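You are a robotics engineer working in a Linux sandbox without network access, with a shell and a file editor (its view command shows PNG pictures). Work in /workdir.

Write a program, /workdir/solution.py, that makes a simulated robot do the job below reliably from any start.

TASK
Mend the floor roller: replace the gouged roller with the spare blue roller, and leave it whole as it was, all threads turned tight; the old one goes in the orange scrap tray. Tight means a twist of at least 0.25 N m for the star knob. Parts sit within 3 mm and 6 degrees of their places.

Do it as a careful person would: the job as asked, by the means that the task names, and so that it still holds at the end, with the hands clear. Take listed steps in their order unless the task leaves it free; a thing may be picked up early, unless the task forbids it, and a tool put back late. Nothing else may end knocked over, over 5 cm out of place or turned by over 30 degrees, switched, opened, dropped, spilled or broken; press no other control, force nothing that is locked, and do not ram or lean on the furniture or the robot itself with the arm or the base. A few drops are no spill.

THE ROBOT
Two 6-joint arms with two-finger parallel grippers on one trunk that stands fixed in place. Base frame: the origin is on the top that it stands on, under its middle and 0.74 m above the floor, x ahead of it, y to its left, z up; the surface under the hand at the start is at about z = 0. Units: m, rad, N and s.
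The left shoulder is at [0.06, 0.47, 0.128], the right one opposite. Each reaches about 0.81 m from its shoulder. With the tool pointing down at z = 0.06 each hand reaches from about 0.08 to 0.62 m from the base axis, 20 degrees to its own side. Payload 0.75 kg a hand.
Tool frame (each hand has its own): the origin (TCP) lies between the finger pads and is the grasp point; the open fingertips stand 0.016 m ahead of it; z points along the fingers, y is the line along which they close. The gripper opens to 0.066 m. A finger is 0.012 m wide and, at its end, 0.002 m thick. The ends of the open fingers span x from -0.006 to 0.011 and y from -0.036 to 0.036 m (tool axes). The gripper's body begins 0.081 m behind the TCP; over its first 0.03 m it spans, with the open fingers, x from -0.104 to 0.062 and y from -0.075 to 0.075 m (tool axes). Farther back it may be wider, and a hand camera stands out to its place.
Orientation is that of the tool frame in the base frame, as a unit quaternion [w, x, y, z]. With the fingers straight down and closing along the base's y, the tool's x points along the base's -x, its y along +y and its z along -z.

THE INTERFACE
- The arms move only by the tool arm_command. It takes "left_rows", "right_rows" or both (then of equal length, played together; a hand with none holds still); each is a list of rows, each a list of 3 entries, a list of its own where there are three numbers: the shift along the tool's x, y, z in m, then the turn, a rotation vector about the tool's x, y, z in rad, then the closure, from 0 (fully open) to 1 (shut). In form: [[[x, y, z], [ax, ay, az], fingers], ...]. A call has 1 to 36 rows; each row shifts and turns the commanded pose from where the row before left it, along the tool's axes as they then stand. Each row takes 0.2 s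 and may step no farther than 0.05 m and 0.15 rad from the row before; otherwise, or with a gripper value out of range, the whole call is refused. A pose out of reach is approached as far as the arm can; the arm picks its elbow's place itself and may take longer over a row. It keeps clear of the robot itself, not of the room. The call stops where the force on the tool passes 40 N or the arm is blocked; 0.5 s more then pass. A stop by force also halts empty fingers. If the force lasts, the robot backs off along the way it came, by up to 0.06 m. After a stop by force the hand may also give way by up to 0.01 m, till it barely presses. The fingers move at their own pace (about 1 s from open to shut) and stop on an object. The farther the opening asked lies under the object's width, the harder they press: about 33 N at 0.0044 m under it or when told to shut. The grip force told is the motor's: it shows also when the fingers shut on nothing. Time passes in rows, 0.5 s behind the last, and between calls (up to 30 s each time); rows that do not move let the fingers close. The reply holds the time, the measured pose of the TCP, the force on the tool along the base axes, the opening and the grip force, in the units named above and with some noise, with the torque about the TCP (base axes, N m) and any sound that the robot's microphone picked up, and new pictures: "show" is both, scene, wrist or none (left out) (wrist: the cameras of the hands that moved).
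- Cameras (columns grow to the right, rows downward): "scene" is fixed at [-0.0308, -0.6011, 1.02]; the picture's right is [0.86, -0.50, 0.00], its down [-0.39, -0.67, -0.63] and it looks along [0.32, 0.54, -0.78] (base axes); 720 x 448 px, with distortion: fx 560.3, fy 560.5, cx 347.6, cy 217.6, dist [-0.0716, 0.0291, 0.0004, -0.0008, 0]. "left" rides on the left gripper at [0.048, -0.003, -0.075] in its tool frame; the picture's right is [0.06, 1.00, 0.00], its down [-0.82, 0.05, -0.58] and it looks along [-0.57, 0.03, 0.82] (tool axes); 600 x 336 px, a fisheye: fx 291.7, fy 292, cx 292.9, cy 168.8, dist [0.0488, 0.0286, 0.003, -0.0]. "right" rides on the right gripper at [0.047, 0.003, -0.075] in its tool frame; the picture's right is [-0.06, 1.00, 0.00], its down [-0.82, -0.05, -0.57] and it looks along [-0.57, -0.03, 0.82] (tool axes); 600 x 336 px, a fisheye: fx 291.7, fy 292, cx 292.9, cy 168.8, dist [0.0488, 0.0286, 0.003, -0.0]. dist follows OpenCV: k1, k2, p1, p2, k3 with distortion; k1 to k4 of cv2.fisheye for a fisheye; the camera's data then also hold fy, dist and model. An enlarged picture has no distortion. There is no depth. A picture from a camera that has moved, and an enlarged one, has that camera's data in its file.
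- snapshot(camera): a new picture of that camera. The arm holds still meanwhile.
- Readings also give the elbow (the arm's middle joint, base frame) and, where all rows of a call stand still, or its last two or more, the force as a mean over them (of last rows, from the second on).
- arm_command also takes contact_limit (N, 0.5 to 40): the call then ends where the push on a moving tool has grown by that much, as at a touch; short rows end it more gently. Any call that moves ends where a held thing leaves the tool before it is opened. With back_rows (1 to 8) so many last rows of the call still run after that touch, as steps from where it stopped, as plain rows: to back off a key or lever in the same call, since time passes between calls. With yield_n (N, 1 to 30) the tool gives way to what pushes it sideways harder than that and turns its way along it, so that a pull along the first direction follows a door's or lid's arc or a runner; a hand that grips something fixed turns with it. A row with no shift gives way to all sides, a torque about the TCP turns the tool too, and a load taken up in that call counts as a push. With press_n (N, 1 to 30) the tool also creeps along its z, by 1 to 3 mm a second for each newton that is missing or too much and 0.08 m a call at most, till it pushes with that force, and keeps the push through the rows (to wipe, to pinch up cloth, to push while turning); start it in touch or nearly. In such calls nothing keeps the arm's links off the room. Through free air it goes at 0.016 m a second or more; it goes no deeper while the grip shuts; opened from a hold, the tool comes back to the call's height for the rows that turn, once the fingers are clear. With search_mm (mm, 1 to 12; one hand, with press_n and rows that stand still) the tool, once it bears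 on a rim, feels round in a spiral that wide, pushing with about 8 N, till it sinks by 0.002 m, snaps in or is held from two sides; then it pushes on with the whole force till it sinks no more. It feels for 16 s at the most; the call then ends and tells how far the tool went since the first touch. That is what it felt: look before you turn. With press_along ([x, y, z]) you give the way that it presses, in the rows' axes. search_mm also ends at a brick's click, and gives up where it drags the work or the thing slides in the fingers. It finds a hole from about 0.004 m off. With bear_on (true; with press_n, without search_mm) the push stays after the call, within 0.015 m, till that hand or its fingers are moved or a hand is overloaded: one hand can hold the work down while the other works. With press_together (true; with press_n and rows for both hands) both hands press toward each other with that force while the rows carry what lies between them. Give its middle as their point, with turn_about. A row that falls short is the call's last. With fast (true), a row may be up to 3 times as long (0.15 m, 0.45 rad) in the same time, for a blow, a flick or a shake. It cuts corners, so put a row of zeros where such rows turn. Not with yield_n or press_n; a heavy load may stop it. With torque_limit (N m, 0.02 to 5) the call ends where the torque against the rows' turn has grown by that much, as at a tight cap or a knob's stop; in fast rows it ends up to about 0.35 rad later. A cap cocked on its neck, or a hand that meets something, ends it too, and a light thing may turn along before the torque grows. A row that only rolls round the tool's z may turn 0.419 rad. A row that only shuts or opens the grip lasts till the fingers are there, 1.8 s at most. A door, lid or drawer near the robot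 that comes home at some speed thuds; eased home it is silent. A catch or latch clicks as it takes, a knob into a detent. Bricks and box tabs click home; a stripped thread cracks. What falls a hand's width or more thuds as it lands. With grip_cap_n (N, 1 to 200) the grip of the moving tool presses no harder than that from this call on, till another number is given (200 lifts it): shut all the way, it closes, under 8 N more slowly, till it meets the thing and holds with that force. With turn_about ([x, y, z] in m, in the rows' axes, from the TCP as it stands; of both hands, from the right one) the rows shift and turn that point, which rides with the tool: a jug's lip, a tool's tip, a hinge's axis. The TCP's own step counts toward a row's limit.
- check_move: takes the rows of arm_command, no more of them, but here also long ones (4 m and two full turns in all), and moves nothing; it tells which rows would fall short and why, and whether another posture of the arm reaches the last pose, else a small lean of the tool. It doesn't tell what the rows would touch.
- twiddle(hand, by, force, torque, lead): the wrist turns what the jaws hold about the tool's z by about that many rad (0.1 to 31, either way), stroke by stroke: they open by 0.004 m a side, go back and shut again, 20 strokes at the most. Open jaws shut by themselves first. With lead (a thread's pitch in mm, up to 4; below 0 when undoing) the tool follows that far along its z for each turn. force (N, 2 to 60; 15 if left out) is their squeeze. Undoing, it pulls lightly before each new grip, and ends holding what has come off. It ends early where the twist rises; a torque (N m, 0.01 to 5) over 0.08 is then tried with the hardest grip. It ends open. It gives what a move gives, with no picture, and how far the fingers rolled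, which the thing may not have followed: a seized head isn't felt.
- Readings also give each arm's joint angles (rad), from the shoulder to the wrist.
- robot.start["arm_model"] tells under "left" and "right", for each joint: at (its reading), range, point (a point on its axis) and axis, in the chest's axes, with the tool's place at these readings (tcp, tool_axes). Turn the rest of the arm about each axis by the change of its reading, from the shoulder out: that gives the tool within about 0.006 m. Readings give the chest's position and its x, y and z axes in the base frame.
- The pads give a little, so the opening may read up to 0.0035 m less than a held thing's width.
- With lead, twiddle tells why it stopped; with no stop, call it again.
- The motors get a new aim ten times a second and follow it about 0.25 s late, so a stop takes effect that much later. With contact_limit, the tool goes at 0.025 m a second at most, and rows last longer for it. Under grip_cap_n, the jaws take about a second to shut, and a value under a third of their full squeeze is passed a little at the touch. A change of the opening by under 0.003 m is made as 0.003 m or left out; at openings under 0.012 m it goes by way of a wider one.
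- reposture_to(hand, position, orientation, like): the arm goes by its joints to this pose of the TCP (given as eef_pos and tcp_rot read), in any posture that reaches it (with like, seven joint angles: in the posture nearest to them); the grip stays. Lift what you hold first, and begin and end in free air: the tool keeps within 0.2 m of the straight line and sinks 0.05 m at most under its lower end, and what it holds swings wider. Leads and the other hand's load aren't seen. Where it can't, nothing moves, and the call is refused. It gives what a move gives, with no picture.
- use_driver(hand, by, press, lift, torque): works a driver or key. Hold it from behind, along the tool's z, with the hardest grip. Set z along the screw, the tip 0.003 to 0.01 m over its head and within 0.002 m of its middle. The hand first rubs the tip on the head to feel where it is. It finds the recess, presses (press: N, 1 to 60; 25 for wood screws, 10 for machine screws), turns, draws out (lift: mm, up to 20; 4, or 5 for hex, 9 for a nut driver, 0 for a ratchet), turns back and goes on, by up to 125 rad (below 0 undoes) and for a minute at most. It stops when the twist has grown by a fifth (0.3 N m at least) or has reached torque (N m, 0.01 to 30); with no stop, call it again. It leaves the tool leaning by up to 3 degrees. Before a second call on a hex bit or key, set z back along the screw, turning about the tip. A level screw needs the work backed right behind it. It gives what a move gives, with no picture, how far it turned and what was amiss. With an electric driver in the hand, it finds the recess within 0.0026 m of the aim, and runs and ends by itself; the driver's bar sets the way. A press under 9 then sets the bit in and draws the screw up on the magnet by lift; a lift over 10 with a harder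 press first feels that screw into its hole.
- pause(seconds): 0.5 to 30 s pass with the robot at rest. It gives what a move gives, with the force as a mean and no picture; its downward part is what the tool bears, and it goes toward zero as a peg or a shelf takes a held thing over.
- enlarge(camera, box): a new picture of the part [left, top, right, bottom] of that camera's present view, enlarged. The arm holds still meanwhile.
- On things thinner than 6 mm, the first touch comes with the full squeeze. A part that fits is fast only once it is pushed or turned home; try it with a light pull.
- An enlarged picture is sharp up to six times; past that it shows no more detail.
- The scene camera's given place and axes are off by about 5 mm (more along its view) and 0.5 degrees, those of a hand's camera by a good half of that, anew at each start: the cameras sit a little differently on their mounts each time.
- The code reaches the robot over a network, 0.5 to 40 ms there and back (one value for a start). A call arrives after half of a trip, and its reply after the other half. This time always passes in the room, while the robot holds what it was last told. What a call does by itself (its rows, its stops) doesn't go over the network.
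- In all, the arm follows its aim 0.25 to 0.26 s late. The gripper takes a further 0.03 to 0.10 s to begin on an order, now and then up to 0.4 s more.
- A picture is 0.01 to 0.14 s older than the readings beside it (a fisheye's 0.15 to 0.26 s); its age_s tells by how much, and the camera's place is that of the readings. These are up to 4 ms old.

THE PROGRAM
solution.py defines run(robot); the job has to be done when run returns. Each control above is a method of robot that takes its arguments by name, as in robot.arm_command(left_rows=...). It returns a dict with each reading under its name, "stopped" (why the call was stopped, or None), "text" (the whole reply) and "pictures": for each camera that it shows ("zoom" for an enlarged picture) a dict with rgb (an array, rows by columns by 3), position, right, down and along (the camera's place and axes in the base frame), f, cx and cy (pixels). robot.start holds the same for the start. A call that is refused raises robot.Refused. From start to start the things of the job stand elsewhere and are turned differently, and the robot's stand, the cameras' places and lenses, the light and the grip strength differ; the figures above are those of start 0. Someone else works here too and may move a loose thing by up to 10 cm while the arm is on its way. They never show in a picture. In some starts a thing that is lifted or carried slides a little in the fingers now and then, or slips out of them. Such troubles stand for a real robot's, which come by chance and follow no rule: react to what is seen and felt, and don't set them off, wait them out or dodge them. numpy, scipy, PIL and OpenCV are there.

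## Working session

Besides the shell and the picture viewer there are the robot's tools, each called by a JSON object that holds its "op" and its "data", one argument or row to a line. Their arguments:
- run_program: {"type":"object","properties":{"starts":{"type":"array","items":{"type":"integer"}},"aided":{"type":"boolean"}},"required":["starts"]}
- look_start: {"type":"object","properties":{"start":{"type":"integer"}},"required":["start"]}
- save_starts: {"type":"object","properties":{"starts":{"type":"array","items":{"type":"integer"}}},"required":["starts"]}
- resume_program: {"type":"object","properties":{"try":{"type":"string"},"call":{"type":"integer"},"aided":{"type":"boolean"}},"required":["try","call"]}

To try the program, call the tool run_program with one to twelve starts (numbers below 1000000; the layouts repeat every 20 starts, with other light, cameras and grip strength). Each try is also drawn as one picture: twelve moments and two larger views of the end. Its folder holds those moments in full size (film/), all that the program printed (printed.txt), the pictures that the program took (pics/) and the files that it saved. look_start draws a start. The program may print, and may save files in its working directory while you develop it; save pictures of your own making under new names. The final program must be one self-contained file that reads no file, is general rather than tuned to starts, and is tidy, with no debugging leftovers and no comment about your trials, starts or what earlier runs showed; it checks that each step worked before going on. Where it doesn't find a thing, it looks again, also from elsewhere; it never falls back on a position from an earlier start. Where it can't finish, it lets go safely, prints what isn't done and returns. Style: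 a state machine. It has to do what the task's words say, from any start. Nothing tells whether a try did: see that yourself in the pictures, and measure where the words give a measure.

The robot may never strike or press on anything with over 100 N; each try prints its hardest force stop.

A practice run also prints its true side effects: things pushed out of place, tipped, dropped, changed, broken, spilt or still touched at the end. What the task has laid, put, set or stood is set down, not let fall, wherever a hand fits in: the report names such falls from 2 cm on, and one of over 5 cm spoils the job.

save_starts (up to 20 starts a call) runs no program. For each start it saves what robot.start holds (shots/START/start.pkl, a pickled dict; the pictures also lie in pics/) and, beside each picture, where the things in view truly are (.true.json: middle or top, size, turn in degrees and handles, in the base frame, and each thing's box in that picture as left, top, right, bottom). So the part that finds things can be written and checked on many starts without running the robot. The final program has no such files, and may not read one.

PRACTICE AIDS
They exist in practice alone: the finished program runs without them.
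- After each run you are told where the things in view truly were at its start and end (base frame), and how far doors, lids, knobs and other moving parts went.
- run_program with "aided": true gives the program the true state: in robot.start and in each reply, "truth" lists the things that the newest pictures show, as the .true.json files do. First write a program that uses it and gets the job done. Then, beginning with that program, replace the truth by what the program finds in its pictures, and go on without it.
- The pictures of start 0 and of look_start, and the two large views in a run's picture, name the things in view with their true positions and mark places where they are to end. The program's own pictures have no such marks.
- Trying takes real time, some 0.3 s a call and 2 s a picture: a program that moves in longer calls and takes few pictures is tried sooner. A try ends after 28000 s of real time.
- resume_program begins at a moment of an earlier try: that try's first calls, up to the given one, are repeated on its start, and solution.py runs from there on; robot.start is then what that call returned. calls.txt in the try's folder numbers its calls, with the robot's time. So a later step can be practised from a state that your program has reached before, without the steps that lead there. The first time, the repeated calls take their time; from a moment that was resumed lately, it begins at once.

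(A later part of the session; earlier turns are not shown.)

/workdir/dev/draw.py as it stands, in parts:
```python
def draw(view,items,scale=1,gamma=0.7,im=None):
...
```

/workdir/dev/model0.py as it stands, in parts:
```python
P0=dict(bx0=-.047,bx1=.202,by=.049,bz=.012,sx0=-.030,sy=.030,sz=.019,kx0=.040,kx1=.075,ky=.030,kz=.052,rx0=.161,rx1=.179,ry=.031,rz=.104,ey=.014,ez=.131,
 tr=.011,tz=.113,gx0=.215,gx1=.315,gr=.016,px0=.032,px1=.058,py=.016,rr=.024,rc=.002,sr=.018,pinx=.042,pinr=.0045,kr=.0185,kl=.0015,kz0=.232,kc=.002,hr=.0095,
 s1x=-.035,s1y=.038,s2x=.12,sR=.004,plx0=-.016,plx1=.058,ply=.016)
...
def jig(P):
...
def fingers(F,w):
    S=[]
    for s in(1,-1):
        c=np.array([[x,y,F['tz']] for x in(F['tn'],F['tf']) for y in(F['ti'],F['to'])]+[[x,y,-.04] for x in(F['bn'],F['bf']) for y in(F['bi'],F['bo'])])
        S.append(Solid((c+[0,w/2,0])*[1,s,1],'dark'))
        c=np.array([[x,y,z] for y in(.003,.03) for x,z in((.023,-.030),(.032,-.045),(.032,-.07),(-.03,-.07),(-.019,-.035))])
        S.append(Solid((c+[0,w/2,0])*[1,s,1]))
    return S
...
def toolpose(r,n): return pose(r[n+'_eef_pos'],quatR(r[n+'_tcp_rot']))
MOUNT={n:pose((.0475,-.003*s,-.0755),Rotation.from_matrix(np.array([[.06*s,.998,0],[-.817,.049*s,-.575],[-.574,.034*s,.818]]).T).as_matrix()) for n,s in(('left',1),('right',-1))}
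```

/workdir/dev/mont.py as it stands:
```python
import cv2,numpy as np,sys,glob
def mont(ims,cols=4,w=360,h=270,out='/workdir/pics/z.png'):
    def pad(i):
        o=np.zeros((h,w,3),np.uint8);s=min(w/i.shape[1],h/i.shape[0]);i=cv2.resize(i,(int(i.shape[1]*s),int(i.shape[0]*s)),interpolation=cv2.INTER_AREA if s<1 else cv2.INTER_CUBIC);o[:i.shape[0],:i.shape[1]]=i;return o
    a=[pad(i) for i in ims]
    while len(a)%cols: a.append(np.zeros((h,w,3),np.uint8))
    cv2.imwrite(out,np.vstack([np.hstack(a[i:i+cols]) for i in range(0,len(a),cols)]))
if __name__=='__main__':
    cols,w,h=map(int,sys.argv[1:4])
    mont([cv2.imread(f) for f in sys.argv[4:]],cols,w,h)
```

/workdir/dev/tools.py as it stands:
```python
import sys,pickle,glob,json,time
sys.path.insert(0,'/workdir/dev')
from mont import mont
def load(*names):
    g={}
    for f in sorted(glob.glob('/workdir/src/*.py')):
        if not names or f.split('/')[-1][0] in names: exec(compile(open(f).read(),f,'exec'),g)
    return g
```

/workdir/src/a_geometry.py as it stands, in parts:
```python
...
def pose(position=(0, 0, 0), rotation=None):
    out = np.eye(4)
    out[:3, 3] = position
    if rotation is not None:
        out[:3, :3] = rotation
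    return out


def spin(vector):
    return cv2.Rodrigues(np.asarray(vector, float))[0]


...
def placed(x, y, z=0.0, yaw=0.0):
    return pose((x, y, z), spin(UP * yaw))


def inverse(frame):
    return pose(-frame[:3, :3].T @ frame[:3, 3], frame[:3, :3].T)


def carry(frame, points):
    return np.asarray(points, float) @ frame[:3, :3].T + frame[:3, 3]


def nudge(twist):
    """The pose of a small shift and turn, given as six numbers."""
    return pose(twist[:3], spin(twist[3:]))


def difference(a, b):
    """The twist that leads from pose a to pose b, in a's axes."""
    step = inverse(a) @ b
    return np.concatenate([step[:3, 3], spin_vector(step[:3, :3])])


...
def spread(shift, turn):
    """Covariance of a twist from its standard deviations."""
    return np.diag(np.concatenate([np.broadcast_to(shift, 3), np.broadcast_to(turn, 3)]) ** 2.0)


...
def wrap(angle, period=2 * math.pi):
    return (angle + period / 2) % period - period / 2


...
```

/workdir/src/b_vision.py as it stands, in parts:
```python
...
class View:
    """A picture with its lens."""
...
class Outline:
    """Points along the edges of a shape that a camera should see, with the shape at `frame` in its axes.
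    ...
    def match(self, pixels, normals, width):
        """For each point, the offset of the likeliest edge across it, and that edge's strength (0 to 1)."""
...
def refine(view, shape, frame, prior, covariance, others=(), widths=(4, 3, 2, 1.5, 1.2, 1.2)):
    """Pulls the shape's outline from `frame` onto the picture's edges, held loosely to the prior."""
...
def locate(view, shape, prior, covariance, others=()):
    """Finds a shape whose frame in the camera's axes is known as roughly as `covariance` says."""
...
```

View /workdir/pics/z.png

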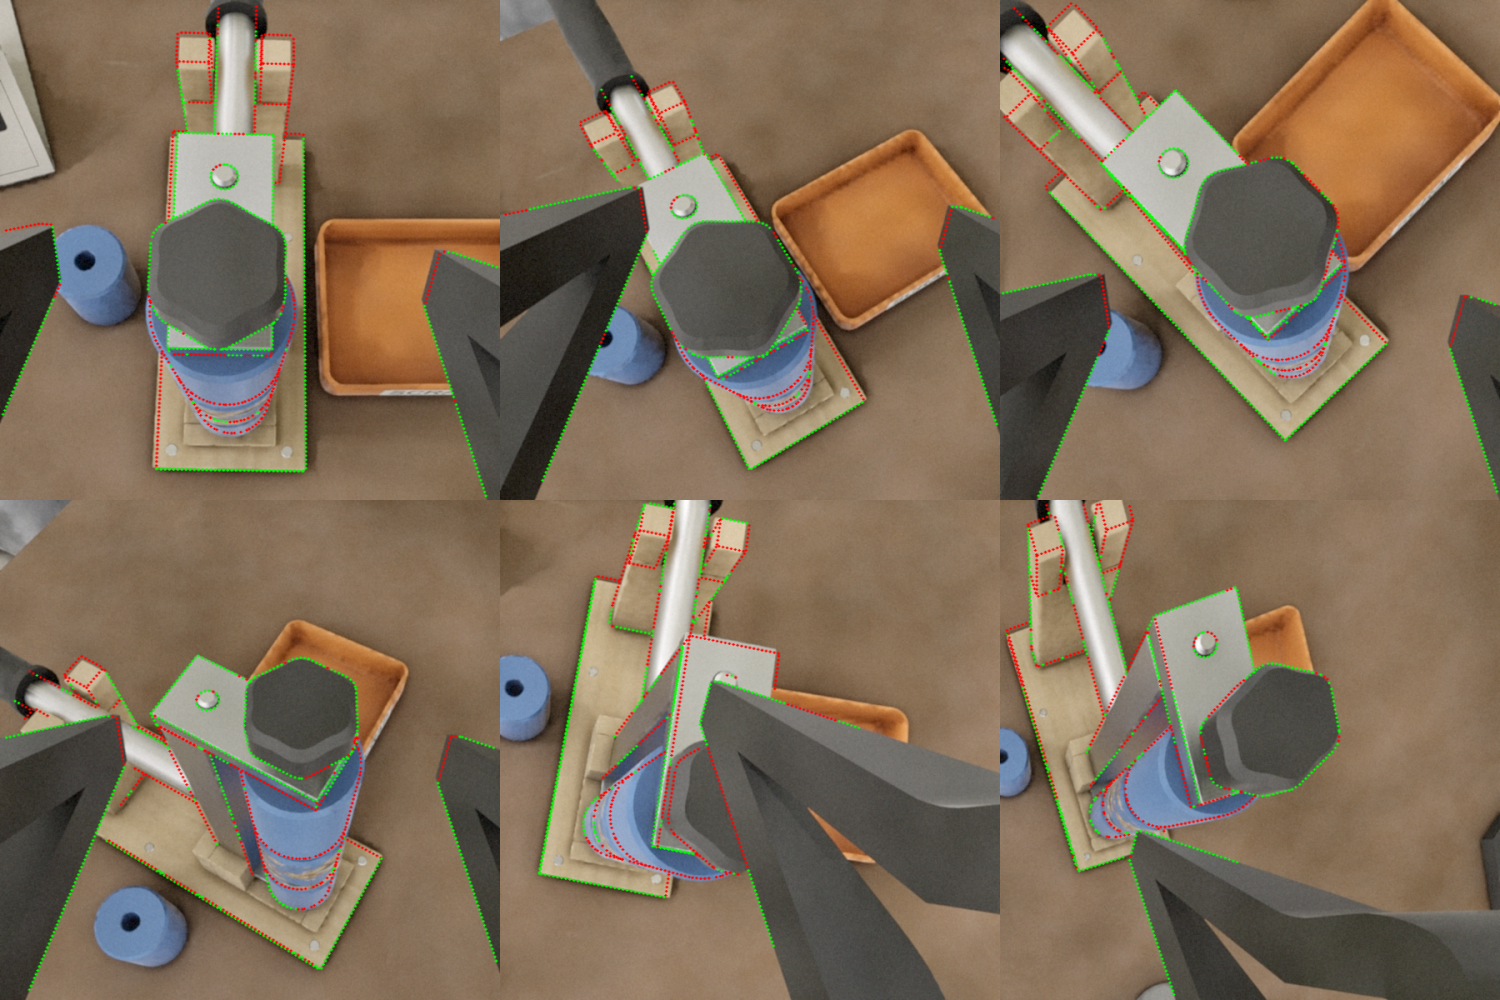

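```bash
cd /workdir; cat > dev/bundle.py <<'E'
def param_slopes(build,P,keys,o,shape,shapes_d):
    """d point / d param for the outline's samples"""
    D=np.zeros((len(o.points),3,len(keys)))
    for k in np.unique(o.owner):
        s=shape[k];m=np.nonzero(o.owner==k)[0]
        a,b=s.ends[:,0],s.ends[:,1];d=b-a
        t=np.clip(np.einsum('nej,ej->ne',o.points[m][:,None]-a,d)/np.sum(d*d,1),0,1)
        dist=np.linalg.norm(a+t[...,None]*d-o.points[m][:,None],axis=2);e=dist.argmin(1);t=t[np.arange(len(m)),e]
        ia=np.linalg.norm(a[e][:,None]-s.corners,axis=2).argmin(1);ib=np.linalg.norm(b[e][:,None]-s.corners,axis=2).argmin(1)
        for j,sd in enumerate(shapes_d):
            dc=(sd[k].corners-s.corners)/1e-5
            D[m,:,j]=dc[ia]*(1-t[:,None])+dc[ib]*t[:,None]
    return D
def bundle(build,P,keys,obs,widths,psig=.003,verbose=True):
    """obs: list of [view, frame, prior, cov, others, arg]"""
    P=dict(P);Pinit=dict(P)
    for width in widths:
        H=np.eye(len(keys))/psig**2;g=np.array([Pinit[k]-P[k] for k in keys])/psig**2;back=[];cache={};sc=[]
        for ob in obs:
            v,fr,pr,cov,oth,arg=ob
            if arg not in cache: cache[arg]=(build(P,arg),[build({**P,k:P[k]+1e-5},arg) for k in keys])
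            shape,sd=cache[arg]
            o=Outline(v,shape,fr,oth)
            if len(o.points)<12: back.append(None);continue
            px,n,sl=o.lay(fr);off,st=o.match(px,n,width)
            A=np.einsum('ni,nij->nj',n,sl);B=np.einsum('nj,njk->nk',A[:,:3],param_slopes(build,P,keys,o,shape,sd))
            w=st/(1+(off/(0.8*width))**2)**2
            K=np.linalg.inv(cov);Haa=(A.T*w)@A+K;Hab=(A.T*w)@B;ga=(A.T*w)@off+K@difference(fr,pr)
            iH=np.linalg.inv(Haa);H+=(B.T*w)@B-Hab.T@iH@Hab;g+=(B.T*w)@off-Hab.T@iH@ga;back.append((iH,Hab,ga))
            sc.append(np.mean(st*np.exp(-.5*(off/1.2)**2)))
        dp=np.linalg.solve(H,g)
        for k,d in zip(keys,dp):P[k]+=d
        for ob,b in zip(obs,back):
            if b is not None: ob[1]=ob[1]@nudge(b[0]@(b[2]-b[1]@dp))
        if verbose: print(width,'score %.3f'%np.mean(sc),end='; ')
    print();print(' '.join('%s=%.2f(%.2f)'%(k,P[k]*1e3,s*1e3) for k,s in zip(keys,np.sqrt(np.diag(np.linalg.inv(H))))))
    return P
E
cat > dev/t2.py <<'E'
from tools import *
globals().update(load('a','b'));[exec(open(f'dev/{f}.py').read(),globals()) for f in('draw','model0','bundle')]
# fingers: from the start pictures (fisheye) and zooms at three openings
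obs=[]
F=dict(F0,tn=.0105,tf=-.001,bn=.024,bf=-.018)
for s in(4,11,6):
    for e in pickle.load(open(f'runs/005_start{s}/log.pkl','rb')):
        if e['tag']=='fing' and e['r'][e['arm']+'_opening']>0.01:
            n=e['arm'];M=inverse(MOUNT[n]);obs.append([View(e['zoom']),M,M,spread(.002,.2*DEG),(),round(e['r'][n+'_opening'],4)])
for s in range(20):
    st=pickle.load(open(f'shots/{s}/start.pkl','rb'))
    for n in('left','right'):
        M=inverse(MOUNT[n]);obs.append([View(st['pictures'][n]),M,M,spread(.002,.2*DEG),(),round(st[n+'_opening'],4)])
for it in range(2):
    for ob in obs: ob[1]=locate(ob[0],fingers(F,ob[5]),ob[2],ob[3]).frame
    F=bundle(fingers,F,['tn','tf','to','bn','bf','bi','bo'],obs,[4,3,3,2,2,1.5,1.5,1.2,1.2])
D=np.array([difference(ob[1],ob[2]) for ob in obs]);D[:,:3]*=1e3;D[:,3:]/=DEG
print(D[:12].round(1));print(D[12::2].mean(0).round(2),D[12::2].std(0).round(2),D[13::2].mean(0).round(2),D[13::2].std(0).round(2))
mont([draw(ob[0],[(fingers(F,ob[5]),ob[1],())],1,.55) for ob in (obs[1],obs[11],obs[6],obs[12],obs[15],obs[20])],3,500,400)
pickle.dump(F,open('dev/F.pkl','wb'))
E
python3 dev/t2.py
```

```text
4 score 0.765; 3 score 0.815; 3 score 0.857; 2 score 0.866; 2 score 0.867; 1.5 score 0.867; 1.5 score 0.866; 1.2 score 0.867; 1.2 score 0.867; 
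tn=8.65(0.28) tf=-1.00(0.27) to=2.80(0.13) bn=19.91(0.42) bf=-21.13(0.32) bi=5.57(0.08) bo=26.70(1.10)
4 score 0.867; 3 score 0.869; 3 score 0.868; 2 score 0.870; 2 score 0.870; 1.5 score 0.870; 1.5 score 0.869; 1.2 score 0.869; 1.2 score 0.870; 
tn=8.60(0.28) tf=-1.08(0.27) to=2.72(0.13) bn=19.58(0.43) bf=-21.30(0.32) bi=5.61(0.08) bo=27.59(1.14)
[[-0.3  3.6 -2.8 -0.3 -0.1 -0.1]
 [-0.1  3.6 -3.1 -0.3  0.1 -0.1]
 [-1.4 -1.5 -0.7  0.1  0.1 -0. ]
 [-1.2 -1.6 -1.   0.1  0.2 -0.1]
 [-0.4  1.7  0.8 -0.2 -0.  -0.1]
 [-0.6  1.7  1.5 -0.2  0.1 -0.2]
 [-0.4 -4.3 -2.1  0.3 -0.2  0.1]
 [-0.5 -4.4 -1.6  0.3 -0.1 -0.1]
 [ 3.   0.8 -2.  -0.3 -0.2  0.1]
 [ 3.   0.8 -1.8 -0.3  0.   0.1]
 [-2.9 -0.8 -1.6  0.4 -0.1  0.1]
 [-2.9 -0.8 -1.8  0.3  0.1 -0.1]]
[ 0.51  0.64 -0.3  -0.08  0.02 -0.15] [1.99 2.03 2.21 0.12 0.05 0.14] [-0.26 -0.34  0.45  0.04 -0.02 -0.02] [1.96 1.54 2.55 0.13 0.06 0.1 ]
```

View /workdir/pics/z.png

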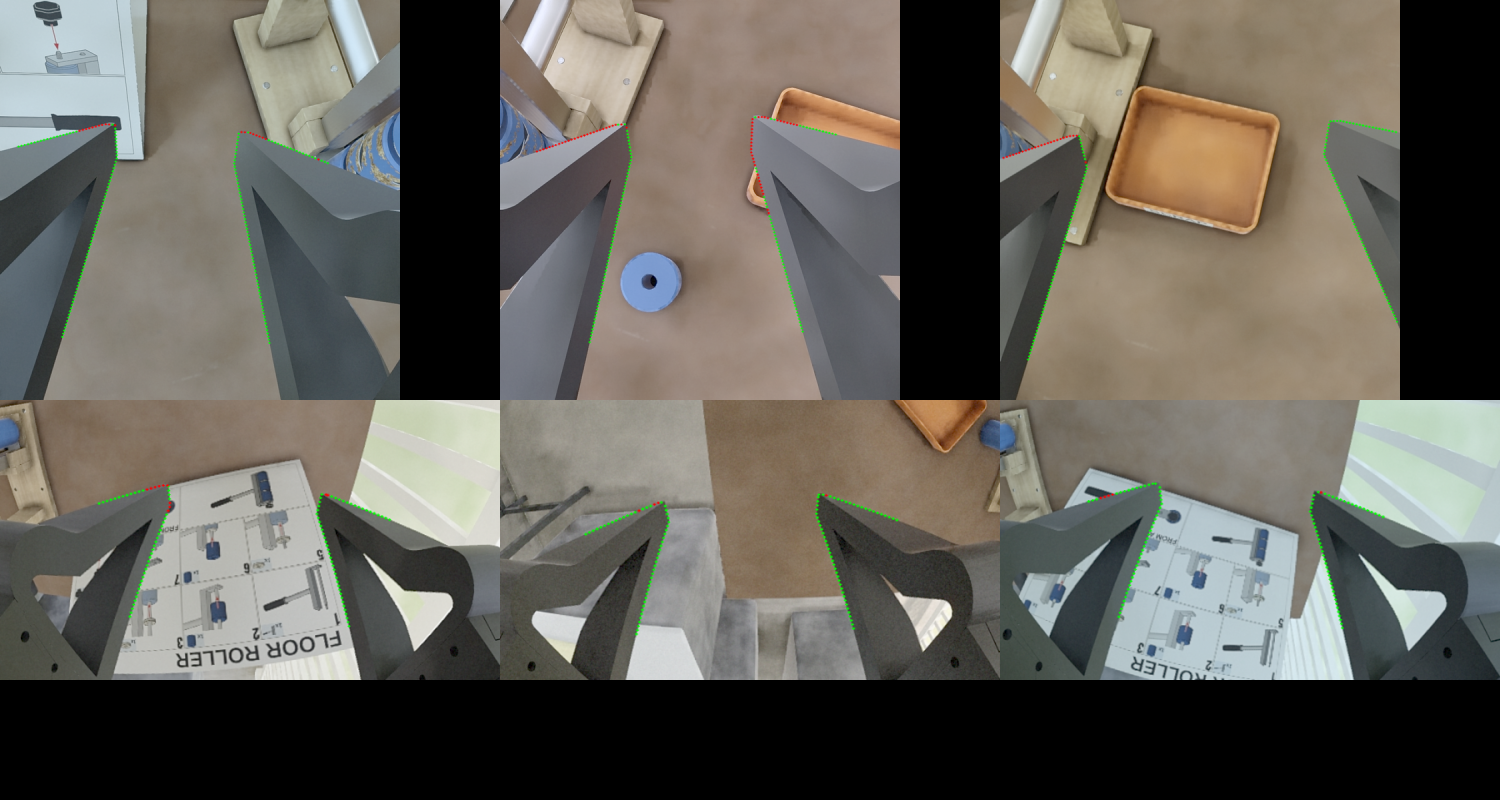

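```bash
cd /workdir; sed -i "s/\*\[1,s,1\],'dark'))/*[1,s,1],'any'))/" dev/model0.py; cat > dev/t3.py <<'E'
from tools import *
globals().update(load('a','b'));[exec(open(f'dev/{f}.py').read(),globals()) for f in('draw','model0','bundle')]
F=pickle.load(open('dev/F.pkl','rb'))
C=pickle.load(open('dev/cal1.pkl','rb'))
mounts={}
for s in(4,11,6):
    for e in pickle.load(open(f'runs/005_start{s}/log.pkl','rb')):
        if e['tag']=='fing' and e['r'][e['arm']+'_opening']>0.01:
            n=e['arm'];M=inverse(MOUNT[n]);f=locate(View(e['zoom']),fingers(F,e['r'][n+'_opening']),M,spread(.002,.2*DEG));mounts[s,n]=f.frame
obs=[]
for s,A,e,fr,*_ in C:
    n=e['arm'];obs.append([View(e['zoom']),fr,fr,spread(.01,3*DEG),[(fingers(F,e['r'][n+'_opening']),mounts[s,n],.001)],0])
P=dict(P0,rr=.025,gx0=.21,ez=.128)
for run,A in(('002_start11',(.25,0)),('002_start13',(.25,.05))):
    for i in(1,2,3):
        p=json.load(open(f'runs/{run}/pics/{i:03d}_zoom.json'));p['rgb']=cv2.imread(f'runs/{run}/pics/{i:03d}_zoom.png')[:,:,::-1];v=View(p)
        pr=inverse(v.told)@placed(*A);cov=spread(.008,.4*DEG);f=locate(v,jig(P),pr,cov);obs.append([v,f.frame,pr,cov,(),0])
keys='bx0 bx1 by bz rx0 rx1 ry ey ez tr tz px0 px1 py rr rc pinx pinr kr kl kz0 kc hr plx0 plx1 ply'.split()
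P=bundle(lambda P,a:jig(P),P,keys,obs,[4,3,3,2,2,1.5,1.5,1.2,1.2,1.2])
pickle.dump((P,mounts,[ob[1] for ob in obs]),open('dev/P.pkl','wb'))
J=jig(P)
mont([draw(ob[0],[(J,ob[1],ob[4])]) for ob in (obs[20],obs[23],obs[16],obs[-6],obs[-3],obs[-2])],3,500,450)
E
time python3 dev/t3.py
```

```text
4 score 0.476; 3 score 0.585; 3 score 0.637; 2 score 0.665; 2 score 0.672; 1.5 score 0.677; 1.5 score 0.678; 1.2 score 0.679; 1.2 score 0.679; 1.2 score 0.679; 
bx0=-45.22(0.03) bx1=201.46(0.08) by=50.48(0.02) bz=10.67(0.04) rx0=161.45(0.07) rx1=181.49(0.09) ry=30.16(0.02) ey=11.60(0.02) ez=127.92(0.04) tr=11.03(0.01) tz=114.58(0.04) px0=33.91(0.03) px1=57.50(0.04) py=15.77(0.03) rr=25.22(0.01) rc=1.69(0.05) pinx=42.39(0.03) pinr=4.64(0.01) kr=18.88(0.02) kl=1.22(0.01) kz0=230.60(0.03) kc=2.51(0.03) hr=9.73(0.03) plx0=-16.16(0.02) plx1=58.41(0.03) ply=16.12(0.01)
real	0m21.864s
user	0m23.860s
sys	0m0.923s
```

View /workdir/pics/z.png

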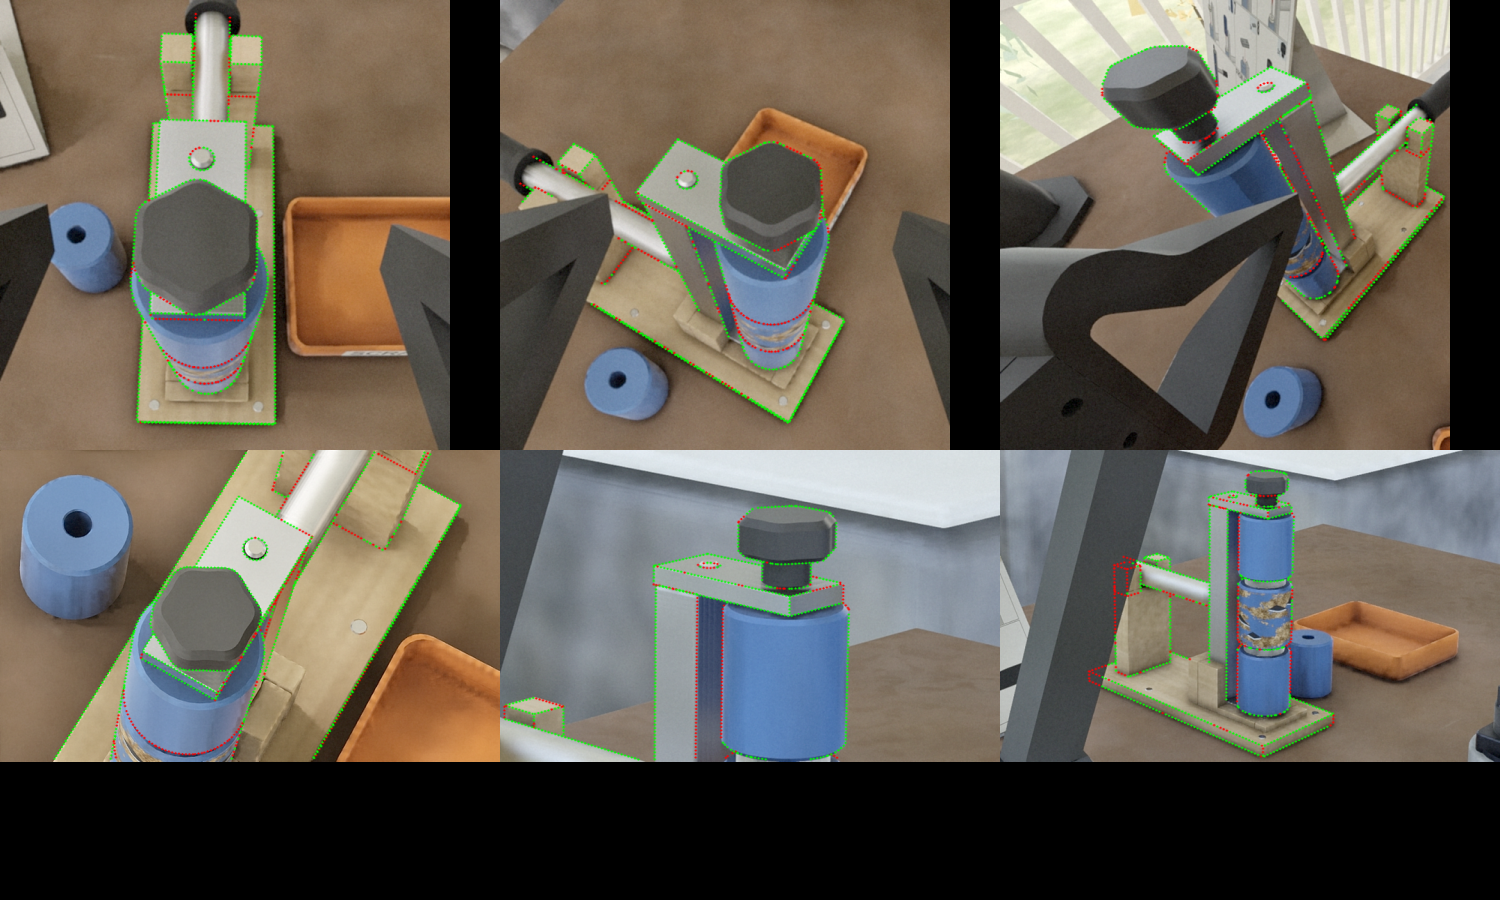

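```bash
cd /workdir; cat > dev/t4.py <<'E'
exec(open('dev/t3.py').read().split("keys=")[0])
P,mounts,frs=pickle.load(open('dev/P.pkl','rb'))
for ob,fr in zip(obs,frs): ob[1]=fr
P.update(rr=.025,plx0=-.016,plx1=.058,ply=.016,pinx=.042,bx0=-.045,by=.05,bx1=.2)
keys='bz rx0 rx1 ry ey ez tr tz px0 px1 py rc pinr kr kl kz0 kc hr'.split()
P=bundle(lambda P,a:jig(P),P,keys,obs,[2,2,1.5,1.5,1.2,1.2,1.2])
J=jig(P);out=[]
for (s,A,e,*_),ob in zip(C,obs):
    f=refine(ob[0],J,ob[1],ob[2],ob[3],ob[4]);n=e['arm']
    out.append(dict(s=s,n=n,A=A,q=np.array(e['r'][n+'_joint angles'])[[0,1,3,4,5,6]],T=toolpose(e['r'],n),told=ob[0].told,frame=f.frame,info=f.information,mount=mounts[s,n],F=e['r'][n+'_contact_force']))
pickle.dump(out,open('dev/cal2.pkl','wb'));pickle.dump((P,mounts,frs),open('dev/P.pkl','wb'))
E
python3 dev/t4.py; cat > dev/t5.py <<'E'
from tools import *
globals().update(load('a'))
np.set_printoptions(suppress=True,linewidth=200)
D=pickle.load(open('dev/cal2.pkl','rb'))
def fk(q,sg):
    """q in reading convention; returns tool pose, joint points and axes"""
    pts=np.array([[.06,.47*sg,.128],[.06,.47*sg,.128],[.12,.47*sg,.428],[.12,.47*sg,.628],[.12,.47*sg,.728],[.12,.47*sg,.83]])
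    ax=np.array([[0,0,-sg],[0,1,0],[0,1,0],[0,0,-sg],[0,1,0],[0,0,-sg]],float)
    T=np.eye(4);P=[];A=[]
    for p,a,t in zip(pts,ax,q):
        P.append(carry(T,p));A.append(T[:3,:3]@a);R=spin(a*t);T=T@pose(p-R@p,R)
    return T@pose((.12,.47*sg,.9277)),np.array(P),np.array(A)
if __name__=='__main__':
  E=np.array([np.r_[difference(fk(d['q'],1 if d['n']=='left' else -1)[0],d['T'])] for d in D]);print('fk vs reading',(E.mean(0)*1e3).round(2),(E.std(0)*1e3).round(2))
  for s in(4,11,6):
    for n,sg in(('left',1),('right',-1)):
        S=[d for d in D if d['s']==s and d['n']==n]
        def res(x,raw=False):
            out=[]
            for d in S:
                T=fk(d['q']+x[:6],sg)[0];T0=fk(d['q'],sg)[0]
                Tt=placed(*d['A'])@inverse(d['frame'])@d['mount']
                e=difference(T@nudge(x[6:12]),Tt);R=T[:3,:3]
                out.append(np.r_[R@e[:3]*1e3,R@e[3:]/DEG])
            out=np.array(out)
            return out if raw else np.r_[(out*[1,1,1,4,4,4]).ravel(),x[6:9]/.001,x[9:12]/(.2*DEG)]
        r=least_squares(res,np.zeros(12));o=res(r.x,True)
        print(s,n,'offs deg',(r.x[:6]/DEG).round(2),'tool',(r.x[6:9]*1e3).round(1),(r.x[9:]/DEG).round(2),'rms',np.sqrt((o**2).mean(0)).round(2))
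        if s==11 and n=='left':print(np.c_[o.round(1),np.array([d['q'] for d in S]).round(2),np.array([np.sqrt(np.diag(np.linalg.inv(d['info'])))[3:]/DEG for d in S]).round(2)])
E
python3 dev/t5.py
```

```text
2 score 0.634; 2 score 0.670; 1.5 score 0.675; 1.5 score 0.675; 1.2 score 0.675; 1.2 score 0.675; 1.2 score 0.675; 
bz=11.55(0.04) rx0=160.15(0.04) rx1=180.08(0.05) ry=29.93(0.01) ey=11.47(0.02) ez=128.40(0.04) tr=10.94(0.01) tz=115.12(0.04) px0=34.04(0.03) px1=57.40(0.04) py=15.45(0.03) rc=1.92(0.04) pinr=4.59(0.01) kr=18.76(0.01) kl=1.16(0.01) kz0=230.39(0.02) kc=2.69(0.03) hr=9.68(0.03)
fk vs reading [-0.14 -0.08 -0.13 -0.   -0.64 -0.23] [0.35 0.47 0.25 1.02 0.9  1.35]
4 left offs deg [-1.13  0.14 -0.19  1.28  1.52  0.41] tool [ 0.1 -0.1  1. ] [-0.32 -0.19 -0.  ] rms [0.58 0.34 0.47 0.17 0.07 0.13]
4 right offs deg [ 0.33 -0.69  0.9   1.44 -2.01  0.08] tool [-0.6  0.1 -0.7] [-0.45  0.12  0.  ] rms [0.59 0.56 1.02 0.15 0.14 0.12]
11 left offs deg [ 1.42  0.41 -0.18 -3.06 -0.89 -0.4 ] tool [-0.5  0.5 -0.2] [ 0.37 -0.12  0.  ] rms [0.65 0.95 0.51 0.17 0.1  0.11]
[[ 1.    0.4   0.2   0.1   0.    0.1   1.53  0.43  0.95 -0.79  1.7  -1.75  0.04  0.03  0.04]
 [ 0.4  -0.5   0.5  -0.   -0.1   0.    1.46  0.15  1.48 -0.79  1.08 -1.99  0.05  0.04  0.05]
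 [ 0.2  -0.6   0.1  -0.1   0.    0.    1.36  0.06  1.43 -0.36  1.18 -2.52  0.04  0.04  0.04]
 [-0.3  -0.4  -0.1   0.1  -0.2   0.1   1.26 -0.23  1.88 -0.34  0.6  -2.74  0.05  0.04  0.07]
 [-1.   -0.6   0.2  -0.1   0.    0.    1.43  0.28  1.2  -0.72  1.67 -1.61  0.05  0.04  0.05]
 [-0.5  -0.8   0.3  -0.1  -0.1   0.2   1.32  0.    1.52 -0.38  1.4  -2.15  0.07  0.06  0.07]
 [-0.9   0.5   0.    0.2  -0.2   0.1   1.29 -0.23  2.26 -1.46  0.55 -1.43  0.1   0.07  0.12]
 [-0.2  -0.3   0.4   0.3  -0.1   0.1   1.52 -0.05  2.3  -1.55  0.87 -1.04  0.09  0.06  0.1 ]
 [-0.3  -0.6   0.1   0.2   0.   -0.    1.6   0.1   2.22 -1.35  1.01 -0.99  0.13  0.07  0.11]
 [-0.6   0.4  -0.3  -0.   -0.    0.1   1.53  0.04  1.9  -0.92  1.32 -1.34  0.07  0.04  0.07]
 [ 0.9   2.8  -1.5  -0.4   0.1  -0.2   1.63  0.14  1.5  -1.04  1.6  -1.49  0.06  0.06  0.07]
 [-0.1  -0.6  -0.3  -0.    0.    0.    1.5   0.53  0.77 -0.84  1.96 -1.59  0.04  0.03  0.04]]
11 right offs deg [-0.25  0.17 -0.02  0.24  0.68  1.75] tool [-0.2 -0.1  0.1] [ 0.02 -0.01  0.  ] rms [0.25 0.33 0.35 0.15 0.06 0.09]
6 left offs deg [ 0.39  0.47 -0.26 -2.57  1.19 -2.55] tool [ 0.4 -0.1  1.2] [-0.16 -0.2   0.  ] rms [0.67 1.07 0.54 0.25 0.07 0.13]
6 right offs deg [-0.07 -0.19  0.42  1.04 -0.79 -1.77] tool [-0.4  0.2 -0.3] [-0.15 -0.05 -0.  ] rms [0.21 0.37 0.61 0.12 0.08 0.05]
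```

```bash
cd /workdir; cat > src/c_kinematics.py <<'E'


# ---------------------------------------------------------------- the arm's joints

class Chain:
    """An arm's six joints: base turn, shoulder, elbow, forearm roll, wrist bend, hand roll."""

    def __init__(self, start, name):
        model = start['arm_model'][name]
        point = np.array(model['point']) + start['chest position']
        self.side = 1 if point[1, 1] > 0 else -1
        self.shoulder = point[1]
        self.limits = np.array(model['range'])[[0, 1, 3, 4, 5, 6]]
        self.upper = float(np.linalg.norm(point[3] - point[1]))
        self.fore = float(np.linalg.norm(point[5] - point[3]))
        self.hand = float(np.linalg.norm(np.array(model['tcp']) + start['chest position'] - point[5]))
        self.crook = math.acos((point[3, 2] - point[1, 2]) / self.upper) * self._leaning(point, model) - model['at'][1]

    @staticmethod
    def _leaning(point, model):
        return np.sign(np.cross(model['axis'][1], UP) @ (point[3] - point[1]))

    def frames(self, q):
        """Tool pose, and a point on and the direction of each joint's axis."""
        def about_y(a):
            return np.array([[math.cos(a), 0, math.sin(a)], [0, 1, 0], [-math.sin(a), 0, math.cos(a)]])

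        def about_z(a):
            return np.array([[math.cos(a), -math.sin(a), 0], [math.sin(a), math.cos(a), 0], [0, 0, 1]])

        turn = about_z(-self.side * q[0])
        elbow = self.shoulder + self.upper * (turn @ about_y(q[1] + self.crook))[:, 2]
        forearm = turn @ about_y(q[1] + q[2]) @ about_z(-self.side * q[3])
        wrist = elbow + self.fore * forearm[:, 2]
        tool = forearm @ about_y(q[4]) @ about_z(-self.side * q[5])
        points = np.array([self.shoulder, self.shoulder, elbow, wrist, wrist, wrist])
        axes = np.array([-self.side * UP, turn[:, 1], turn[:, 1], -self.side * forearm[:, 2], forearm[:, 1],
                         -self.side * tool[:, 2]])
        return pose(wrist + self.hand * tool[:, 2], tool), points, axes

    def forward(self, q):
        return self.frames(q)[0]

    def jacobian(self, q):
        """Twist of the tool, in its own axes, by each joint."""
        tool, points, axes = self.frames(q)
        return np.vstack([(np.cross(axes, tool[:3, 3] - points) @ tool[:3, :3]).T, (axes @ tool[:3, :3]).T])

    def solve(self, tool, near=None):
        """Joint angles with the elbow up and the wrist bent forward; None where the pose is too far off."""
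        way = tool[:3, 3] - self.hand * tool[:3, 2] - self.shoulder
        span = np.linalg.norm(way)
        if not 0.05 < span < self.upper + self.fore:
            return None
        base = -self.side * math.atan2(way[1], way[0])
        lift = math.acos((self.upper ** 2 + span ** 2 - self.fore ** 2) / (2 * self.upper * span))
        bend = math.pi - math.acos((self.upper ** 2 + self.fore ** 2 - span ** 2) / (2 * self.upper * self.fore))
        q = np.array([base, math.acos(way[2] / span) - lift - self.crook, bend + self.crook, 0, 0, 0])
        rest = self.forward(q)[:3, :3].T @ tool[:3, :3]
        q[3] = -self.side * math.atan2(rest[1, 2], rest[0, 2])
        q[4] = math.acos(np.clip(rest[2, 2], -1, 1))
        q[5] = -self.side * math.atan2(rest[2, 1], -rest[2, 0])
        if near is not None:
            q[3::2] = near[3::2] + wrap(q[3::2] - near[3::2])
        return q

    def room(self, q):
        """How far (rad) a posture is from the joints' ends and from a straight elbow or wrist."""
        return min((q - self.limits[:, 0]).min(), (self.limits[:, 1] - q).min(), q[2] - self.crook, q[4] - 0.1)
E
cat > dev/t6.py <<'E'
from tools import *
globals().update(load('a','c'))
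np.set_printoptions(suppress=True,linewidth=200)
def quatR(q): return Rotation.from_quat([q[1],q[2],q[3],q[0]]).as_matrix()
for s in (0,1,2,3,8):
    st=pickle.load(open(f'shots/{s}/start.pkl','rb'))
    for n in('left','right'):
        c=Chain(st,n);print(s,n,c.shoulder.round(4),round(c.upper,4),round(c.fore,4),round(c.hand,4),round(c.crook,4),end=' | ')
    print()
import matplotlib
E
python3 dev/t6.py 2>&1 | tail -7
cat > dev/t6.py <<'E'
from tools import *
globals().update(load('a','c'))
np.set_printoptions(suppress=True,linewidth=200)
def quatR(q): return Rotation.from_quat([q[1],q[2],q[3],q[0]]).as_matrix()
for s in(4,11,6):
    L=pickle.load(open(f'runs/005_start{s}/log.pkl','rb'));st=L[0]['start']
    for n in('left','right'):
        c=Chain(st,n);c.shoulder=np.array([.06,.47*c.side,.128]);c.upper=np.hypot(.06,.3);c.fore=.3;c.hand=.1997;c.crook=np.arctan(.2)
        rows=[];prev=None
        for e in L[1:]:
            if e['arm']!=n:continue
            q=np.array(e['r'][n+'_joint angles'])[[0,1,3,4,5,6]];T=pose(e['r'][n+'_eef_pos'],quatR(e['r'][n+'_tcp_rot']))
            qc=c.solve(pose(e['cp'],e['cR']),q);qr=c.solve(T,q)
            if prev is not None and qc is not None:
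                qb=c.solve(pose(e['cp'],e['cR'])@nudge(0.03*difference(pose(e['cp'],e['cR']),prev)),q)
                tau=c.jacobian(q).T@np.r_[T[:3,:3].T@e['r'][n+'_contact_force'],T[:3,:3].T@e['r'][n+'_moment']]
                if e['tag']=='cal': rows.append(np.r_[(qc-qr)*1e3,np.sign(qc-qb)*(abs(qc-qb)>0.001),tau,(q-qr)*1e3])
            prev=pose(e['cp'],e['cR'])
        R=np.array(rows)
        print(s,n,' '.join('j%d +%.1f(%.1f) %.1f(%.1f) k%.0f'%(j,R[R[:,6+j]>0,j].mean(),R[R[:,6+j]>0,j].std(),R[R[:,6+j]<0,j].mean(),R[R[:,6+j]<0,j].std(),np.polyfit(R[:,j]/1e3,R[:,12+j],1)[0]) for j in range(6)),R[:,18:].std(0).round(1))
        if s==4 and n=='left':print(np.c_[R[:,:6].round(1),R[:,6:12],R[:,12:18].round(2)])
E
python3 dev/t6.py 2>&1 | grep -v Warn
```

```text
2 left [0.0599 0.47   0.1278] 0.3059 0.3 0.1997 0.1958 | 2 right [ 0.0599 -0.47    0.1278] 0.3059 0.3001 0.1998 0.1958 | 
3 left [0.0598 0.47   0.1281] 0.3059 0.3001 0.1997 0.1958 | 3 right [ 0.0598 -0.47    0.1281] 0.3059 0.2999 0.1997 0.1961 | 
8 left [0.0601 0.4701 0.1281] 0.3059 0.3 0.1998 0.1961 | 8 right [ 0.0601 -0.4699  0.1281] 0.3059 0.3 0.1997 0.1959 | 
Traceback (most recent call last):
  File "/workdir/dev/t6.py", line 10, in <module>
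    import matplotlib
ModuleNotFoundError: No module named 'matplotlib'
4 left j0 +1.0(3.8) -5.6(2.4) k-43 j1 +-5.6(5.3) -23.5(3.2) k-46 j2 +1.4(1.5) -13.5(4.5) k-266 j3 +10.6(2.2) 3.6(3.0) k-32 j4 +-0.9(2.5) -8.7(3.2) k240 j5 +-0.6(0.6) -2.9(3.4) k2 [0.7 0.6 1.4 1.6 1.3 1.7]
[[ -4.9   -1.6  -20.2    6.4    0.3    2.2    1.     1.    -1.    -1.     1.    -0.    -2.28   1.05   3.4    0.68   3.    -0.  ]
 [ -2.2  -27.    -0.6    6.7   -6.3   -1.2   -1.    -1.     1.     1.    -1.    -1.     1.7    0.4   -3.45  -0.33  -2.66   0.05]
 [ -7.7  -23.7  -14.6   12.6   -1.    -7.3   -1.    -0.    -1.     1.     1.    -1.     0.34   2.51   1.39   0.24  -0.18  -0.02]
 [ -6.   -19.2    1.4   11.6  -11.    -1.3   -1.    -1.     1.     1.    -1.    -1.     0.22   0.6   -2.25  -0.05  -1.3   -0.06]
 [ -8.5   -2.7  -16.2   11.2    4.3   -1.5   -1.     1.    -1.     1.     1.     1.    -1.43   0.92   3.35   0.61   2.41  -0.02]
 [ -8.1  -24.3    1.2   12.7   -4.9   -5.2   -1.    -1.     1.     1.    -1.    -1.     0.71  -0.01  -3.06  -0.26  -2.16  -0.04]
 [ -5.3  -16.5    3.7    5.   -12.8   -0.9   -1.     1.     1.    -1.    -1.     1.     0.92   0.4   -1.87  -0.19  -0.53   0.09]
 [  3.6   -3.2    0.8    7.9   -4.3   -0.     1.     1.     0.     0.     1.     1.    -0.01  -1.51  -1.97  -0.47   0.06   0.1 ]
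 [  5.1   -1.4  -14.6   10.1   -2.1   -0.1    1.     1.    -1.     1.     1.     1.    -1.41  -0.41   2.43   0.72   1.11  -0.08]
 [ -2.   -22.2  -12.3    7.7   -1.2   -7.2   -1.     0.    -1.     1.     1.    -1.     0.94   1.8   -0.29   0.3   -1.33   0.05]
 [  0.3   -3.6  -12.3   -0.6    0.1    0.4    1.     1.    -1.    -1.     1.    -1.    -2.19  -0.13   2.67   0.96   2.03   0.03]
 [ -4.9  -10.6   -4.3   12.4   -3.5    1.7   -1.     1.    -1.     1.     1.    -1.    -2.48   0.76   3.01   0.3    3.44   0.02]]
4 right j0 +5.1(0.6) -4.3(2.1) k-61 j1 +1.9(7.6) -12.9(0.7) k-30 j2 +2.6(2.4) -11.6(2.4) k-348 j3 +5.2(1.7) 18.5(0.0) k-39 j4 +4.8(2.6) -3.5(4.2) k38 j5 +-7.2(10.2) -5.4(1.1) k-6 [0.6 1.  0.9 1.8 1.2 1.9]
11 left j0 +3.5(4.0) -6.6(1.7) k-101 j1 +-3.3(3.6) -23.4(2.6) k-64 j2 +4.9(2.8) -13.6(4.0) k-260 j3 +14.1(5.1) 1.1(0.6) k-30 j4 +0.2(2.0) -11.8(5.2) k166 j5 +-1.2(3.2) -6.2(8.1) k4 [0.8 0.7 0.9 1.6 0.8 1.6]
11 right j0 +3.3(1.0) -6.3(2.9) k-78 j1 +8.4(0.5) -11.5(0.7) k-41 j2 +0.2(2.1) -14.7(1.1) k-351 j3 +11.8(7.1) 20.1(0.0) k-21 j4 +3.0(1.8) -3.6(4.4) k154 j5 +-4.5(6.3) -11.7(6.7) k-2 [0.8 0.8 1.6 1.  1.6 0.6]
6 left j0 +2.8(4.4) -7.4(2.5) k-47 j1 +-3.5(2.8) -17.4(4.3) k-81 j2 +-1.2(2.5) -14.0(3.7) k-269 j3 +14.7(7.0) 10.2(9.4) k-24 j4 +0.0(3.7) -4.2(5.3) k29 j5 +-1.9(10.3) -12.1(6.8) k0 [0.7 0.6 1.2 1.5 0.9 1.8]
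6 right j0 +1.7(0.2) -4.8(1.7) k-88 j1 +8.2(3.3) -13.5(0.0) k-22 j2 +1.8(3.3) -12.4(6.7) k-257 j3 +5.9(2.9) 1.1(0.0) k4 j4 +1.2(2.2) -4.8(8.2) k171 j5 +-0.7(3.5) -8.1(4.9) k-1 [0.3 0.8 1.  0.9 1.  1. ]
```

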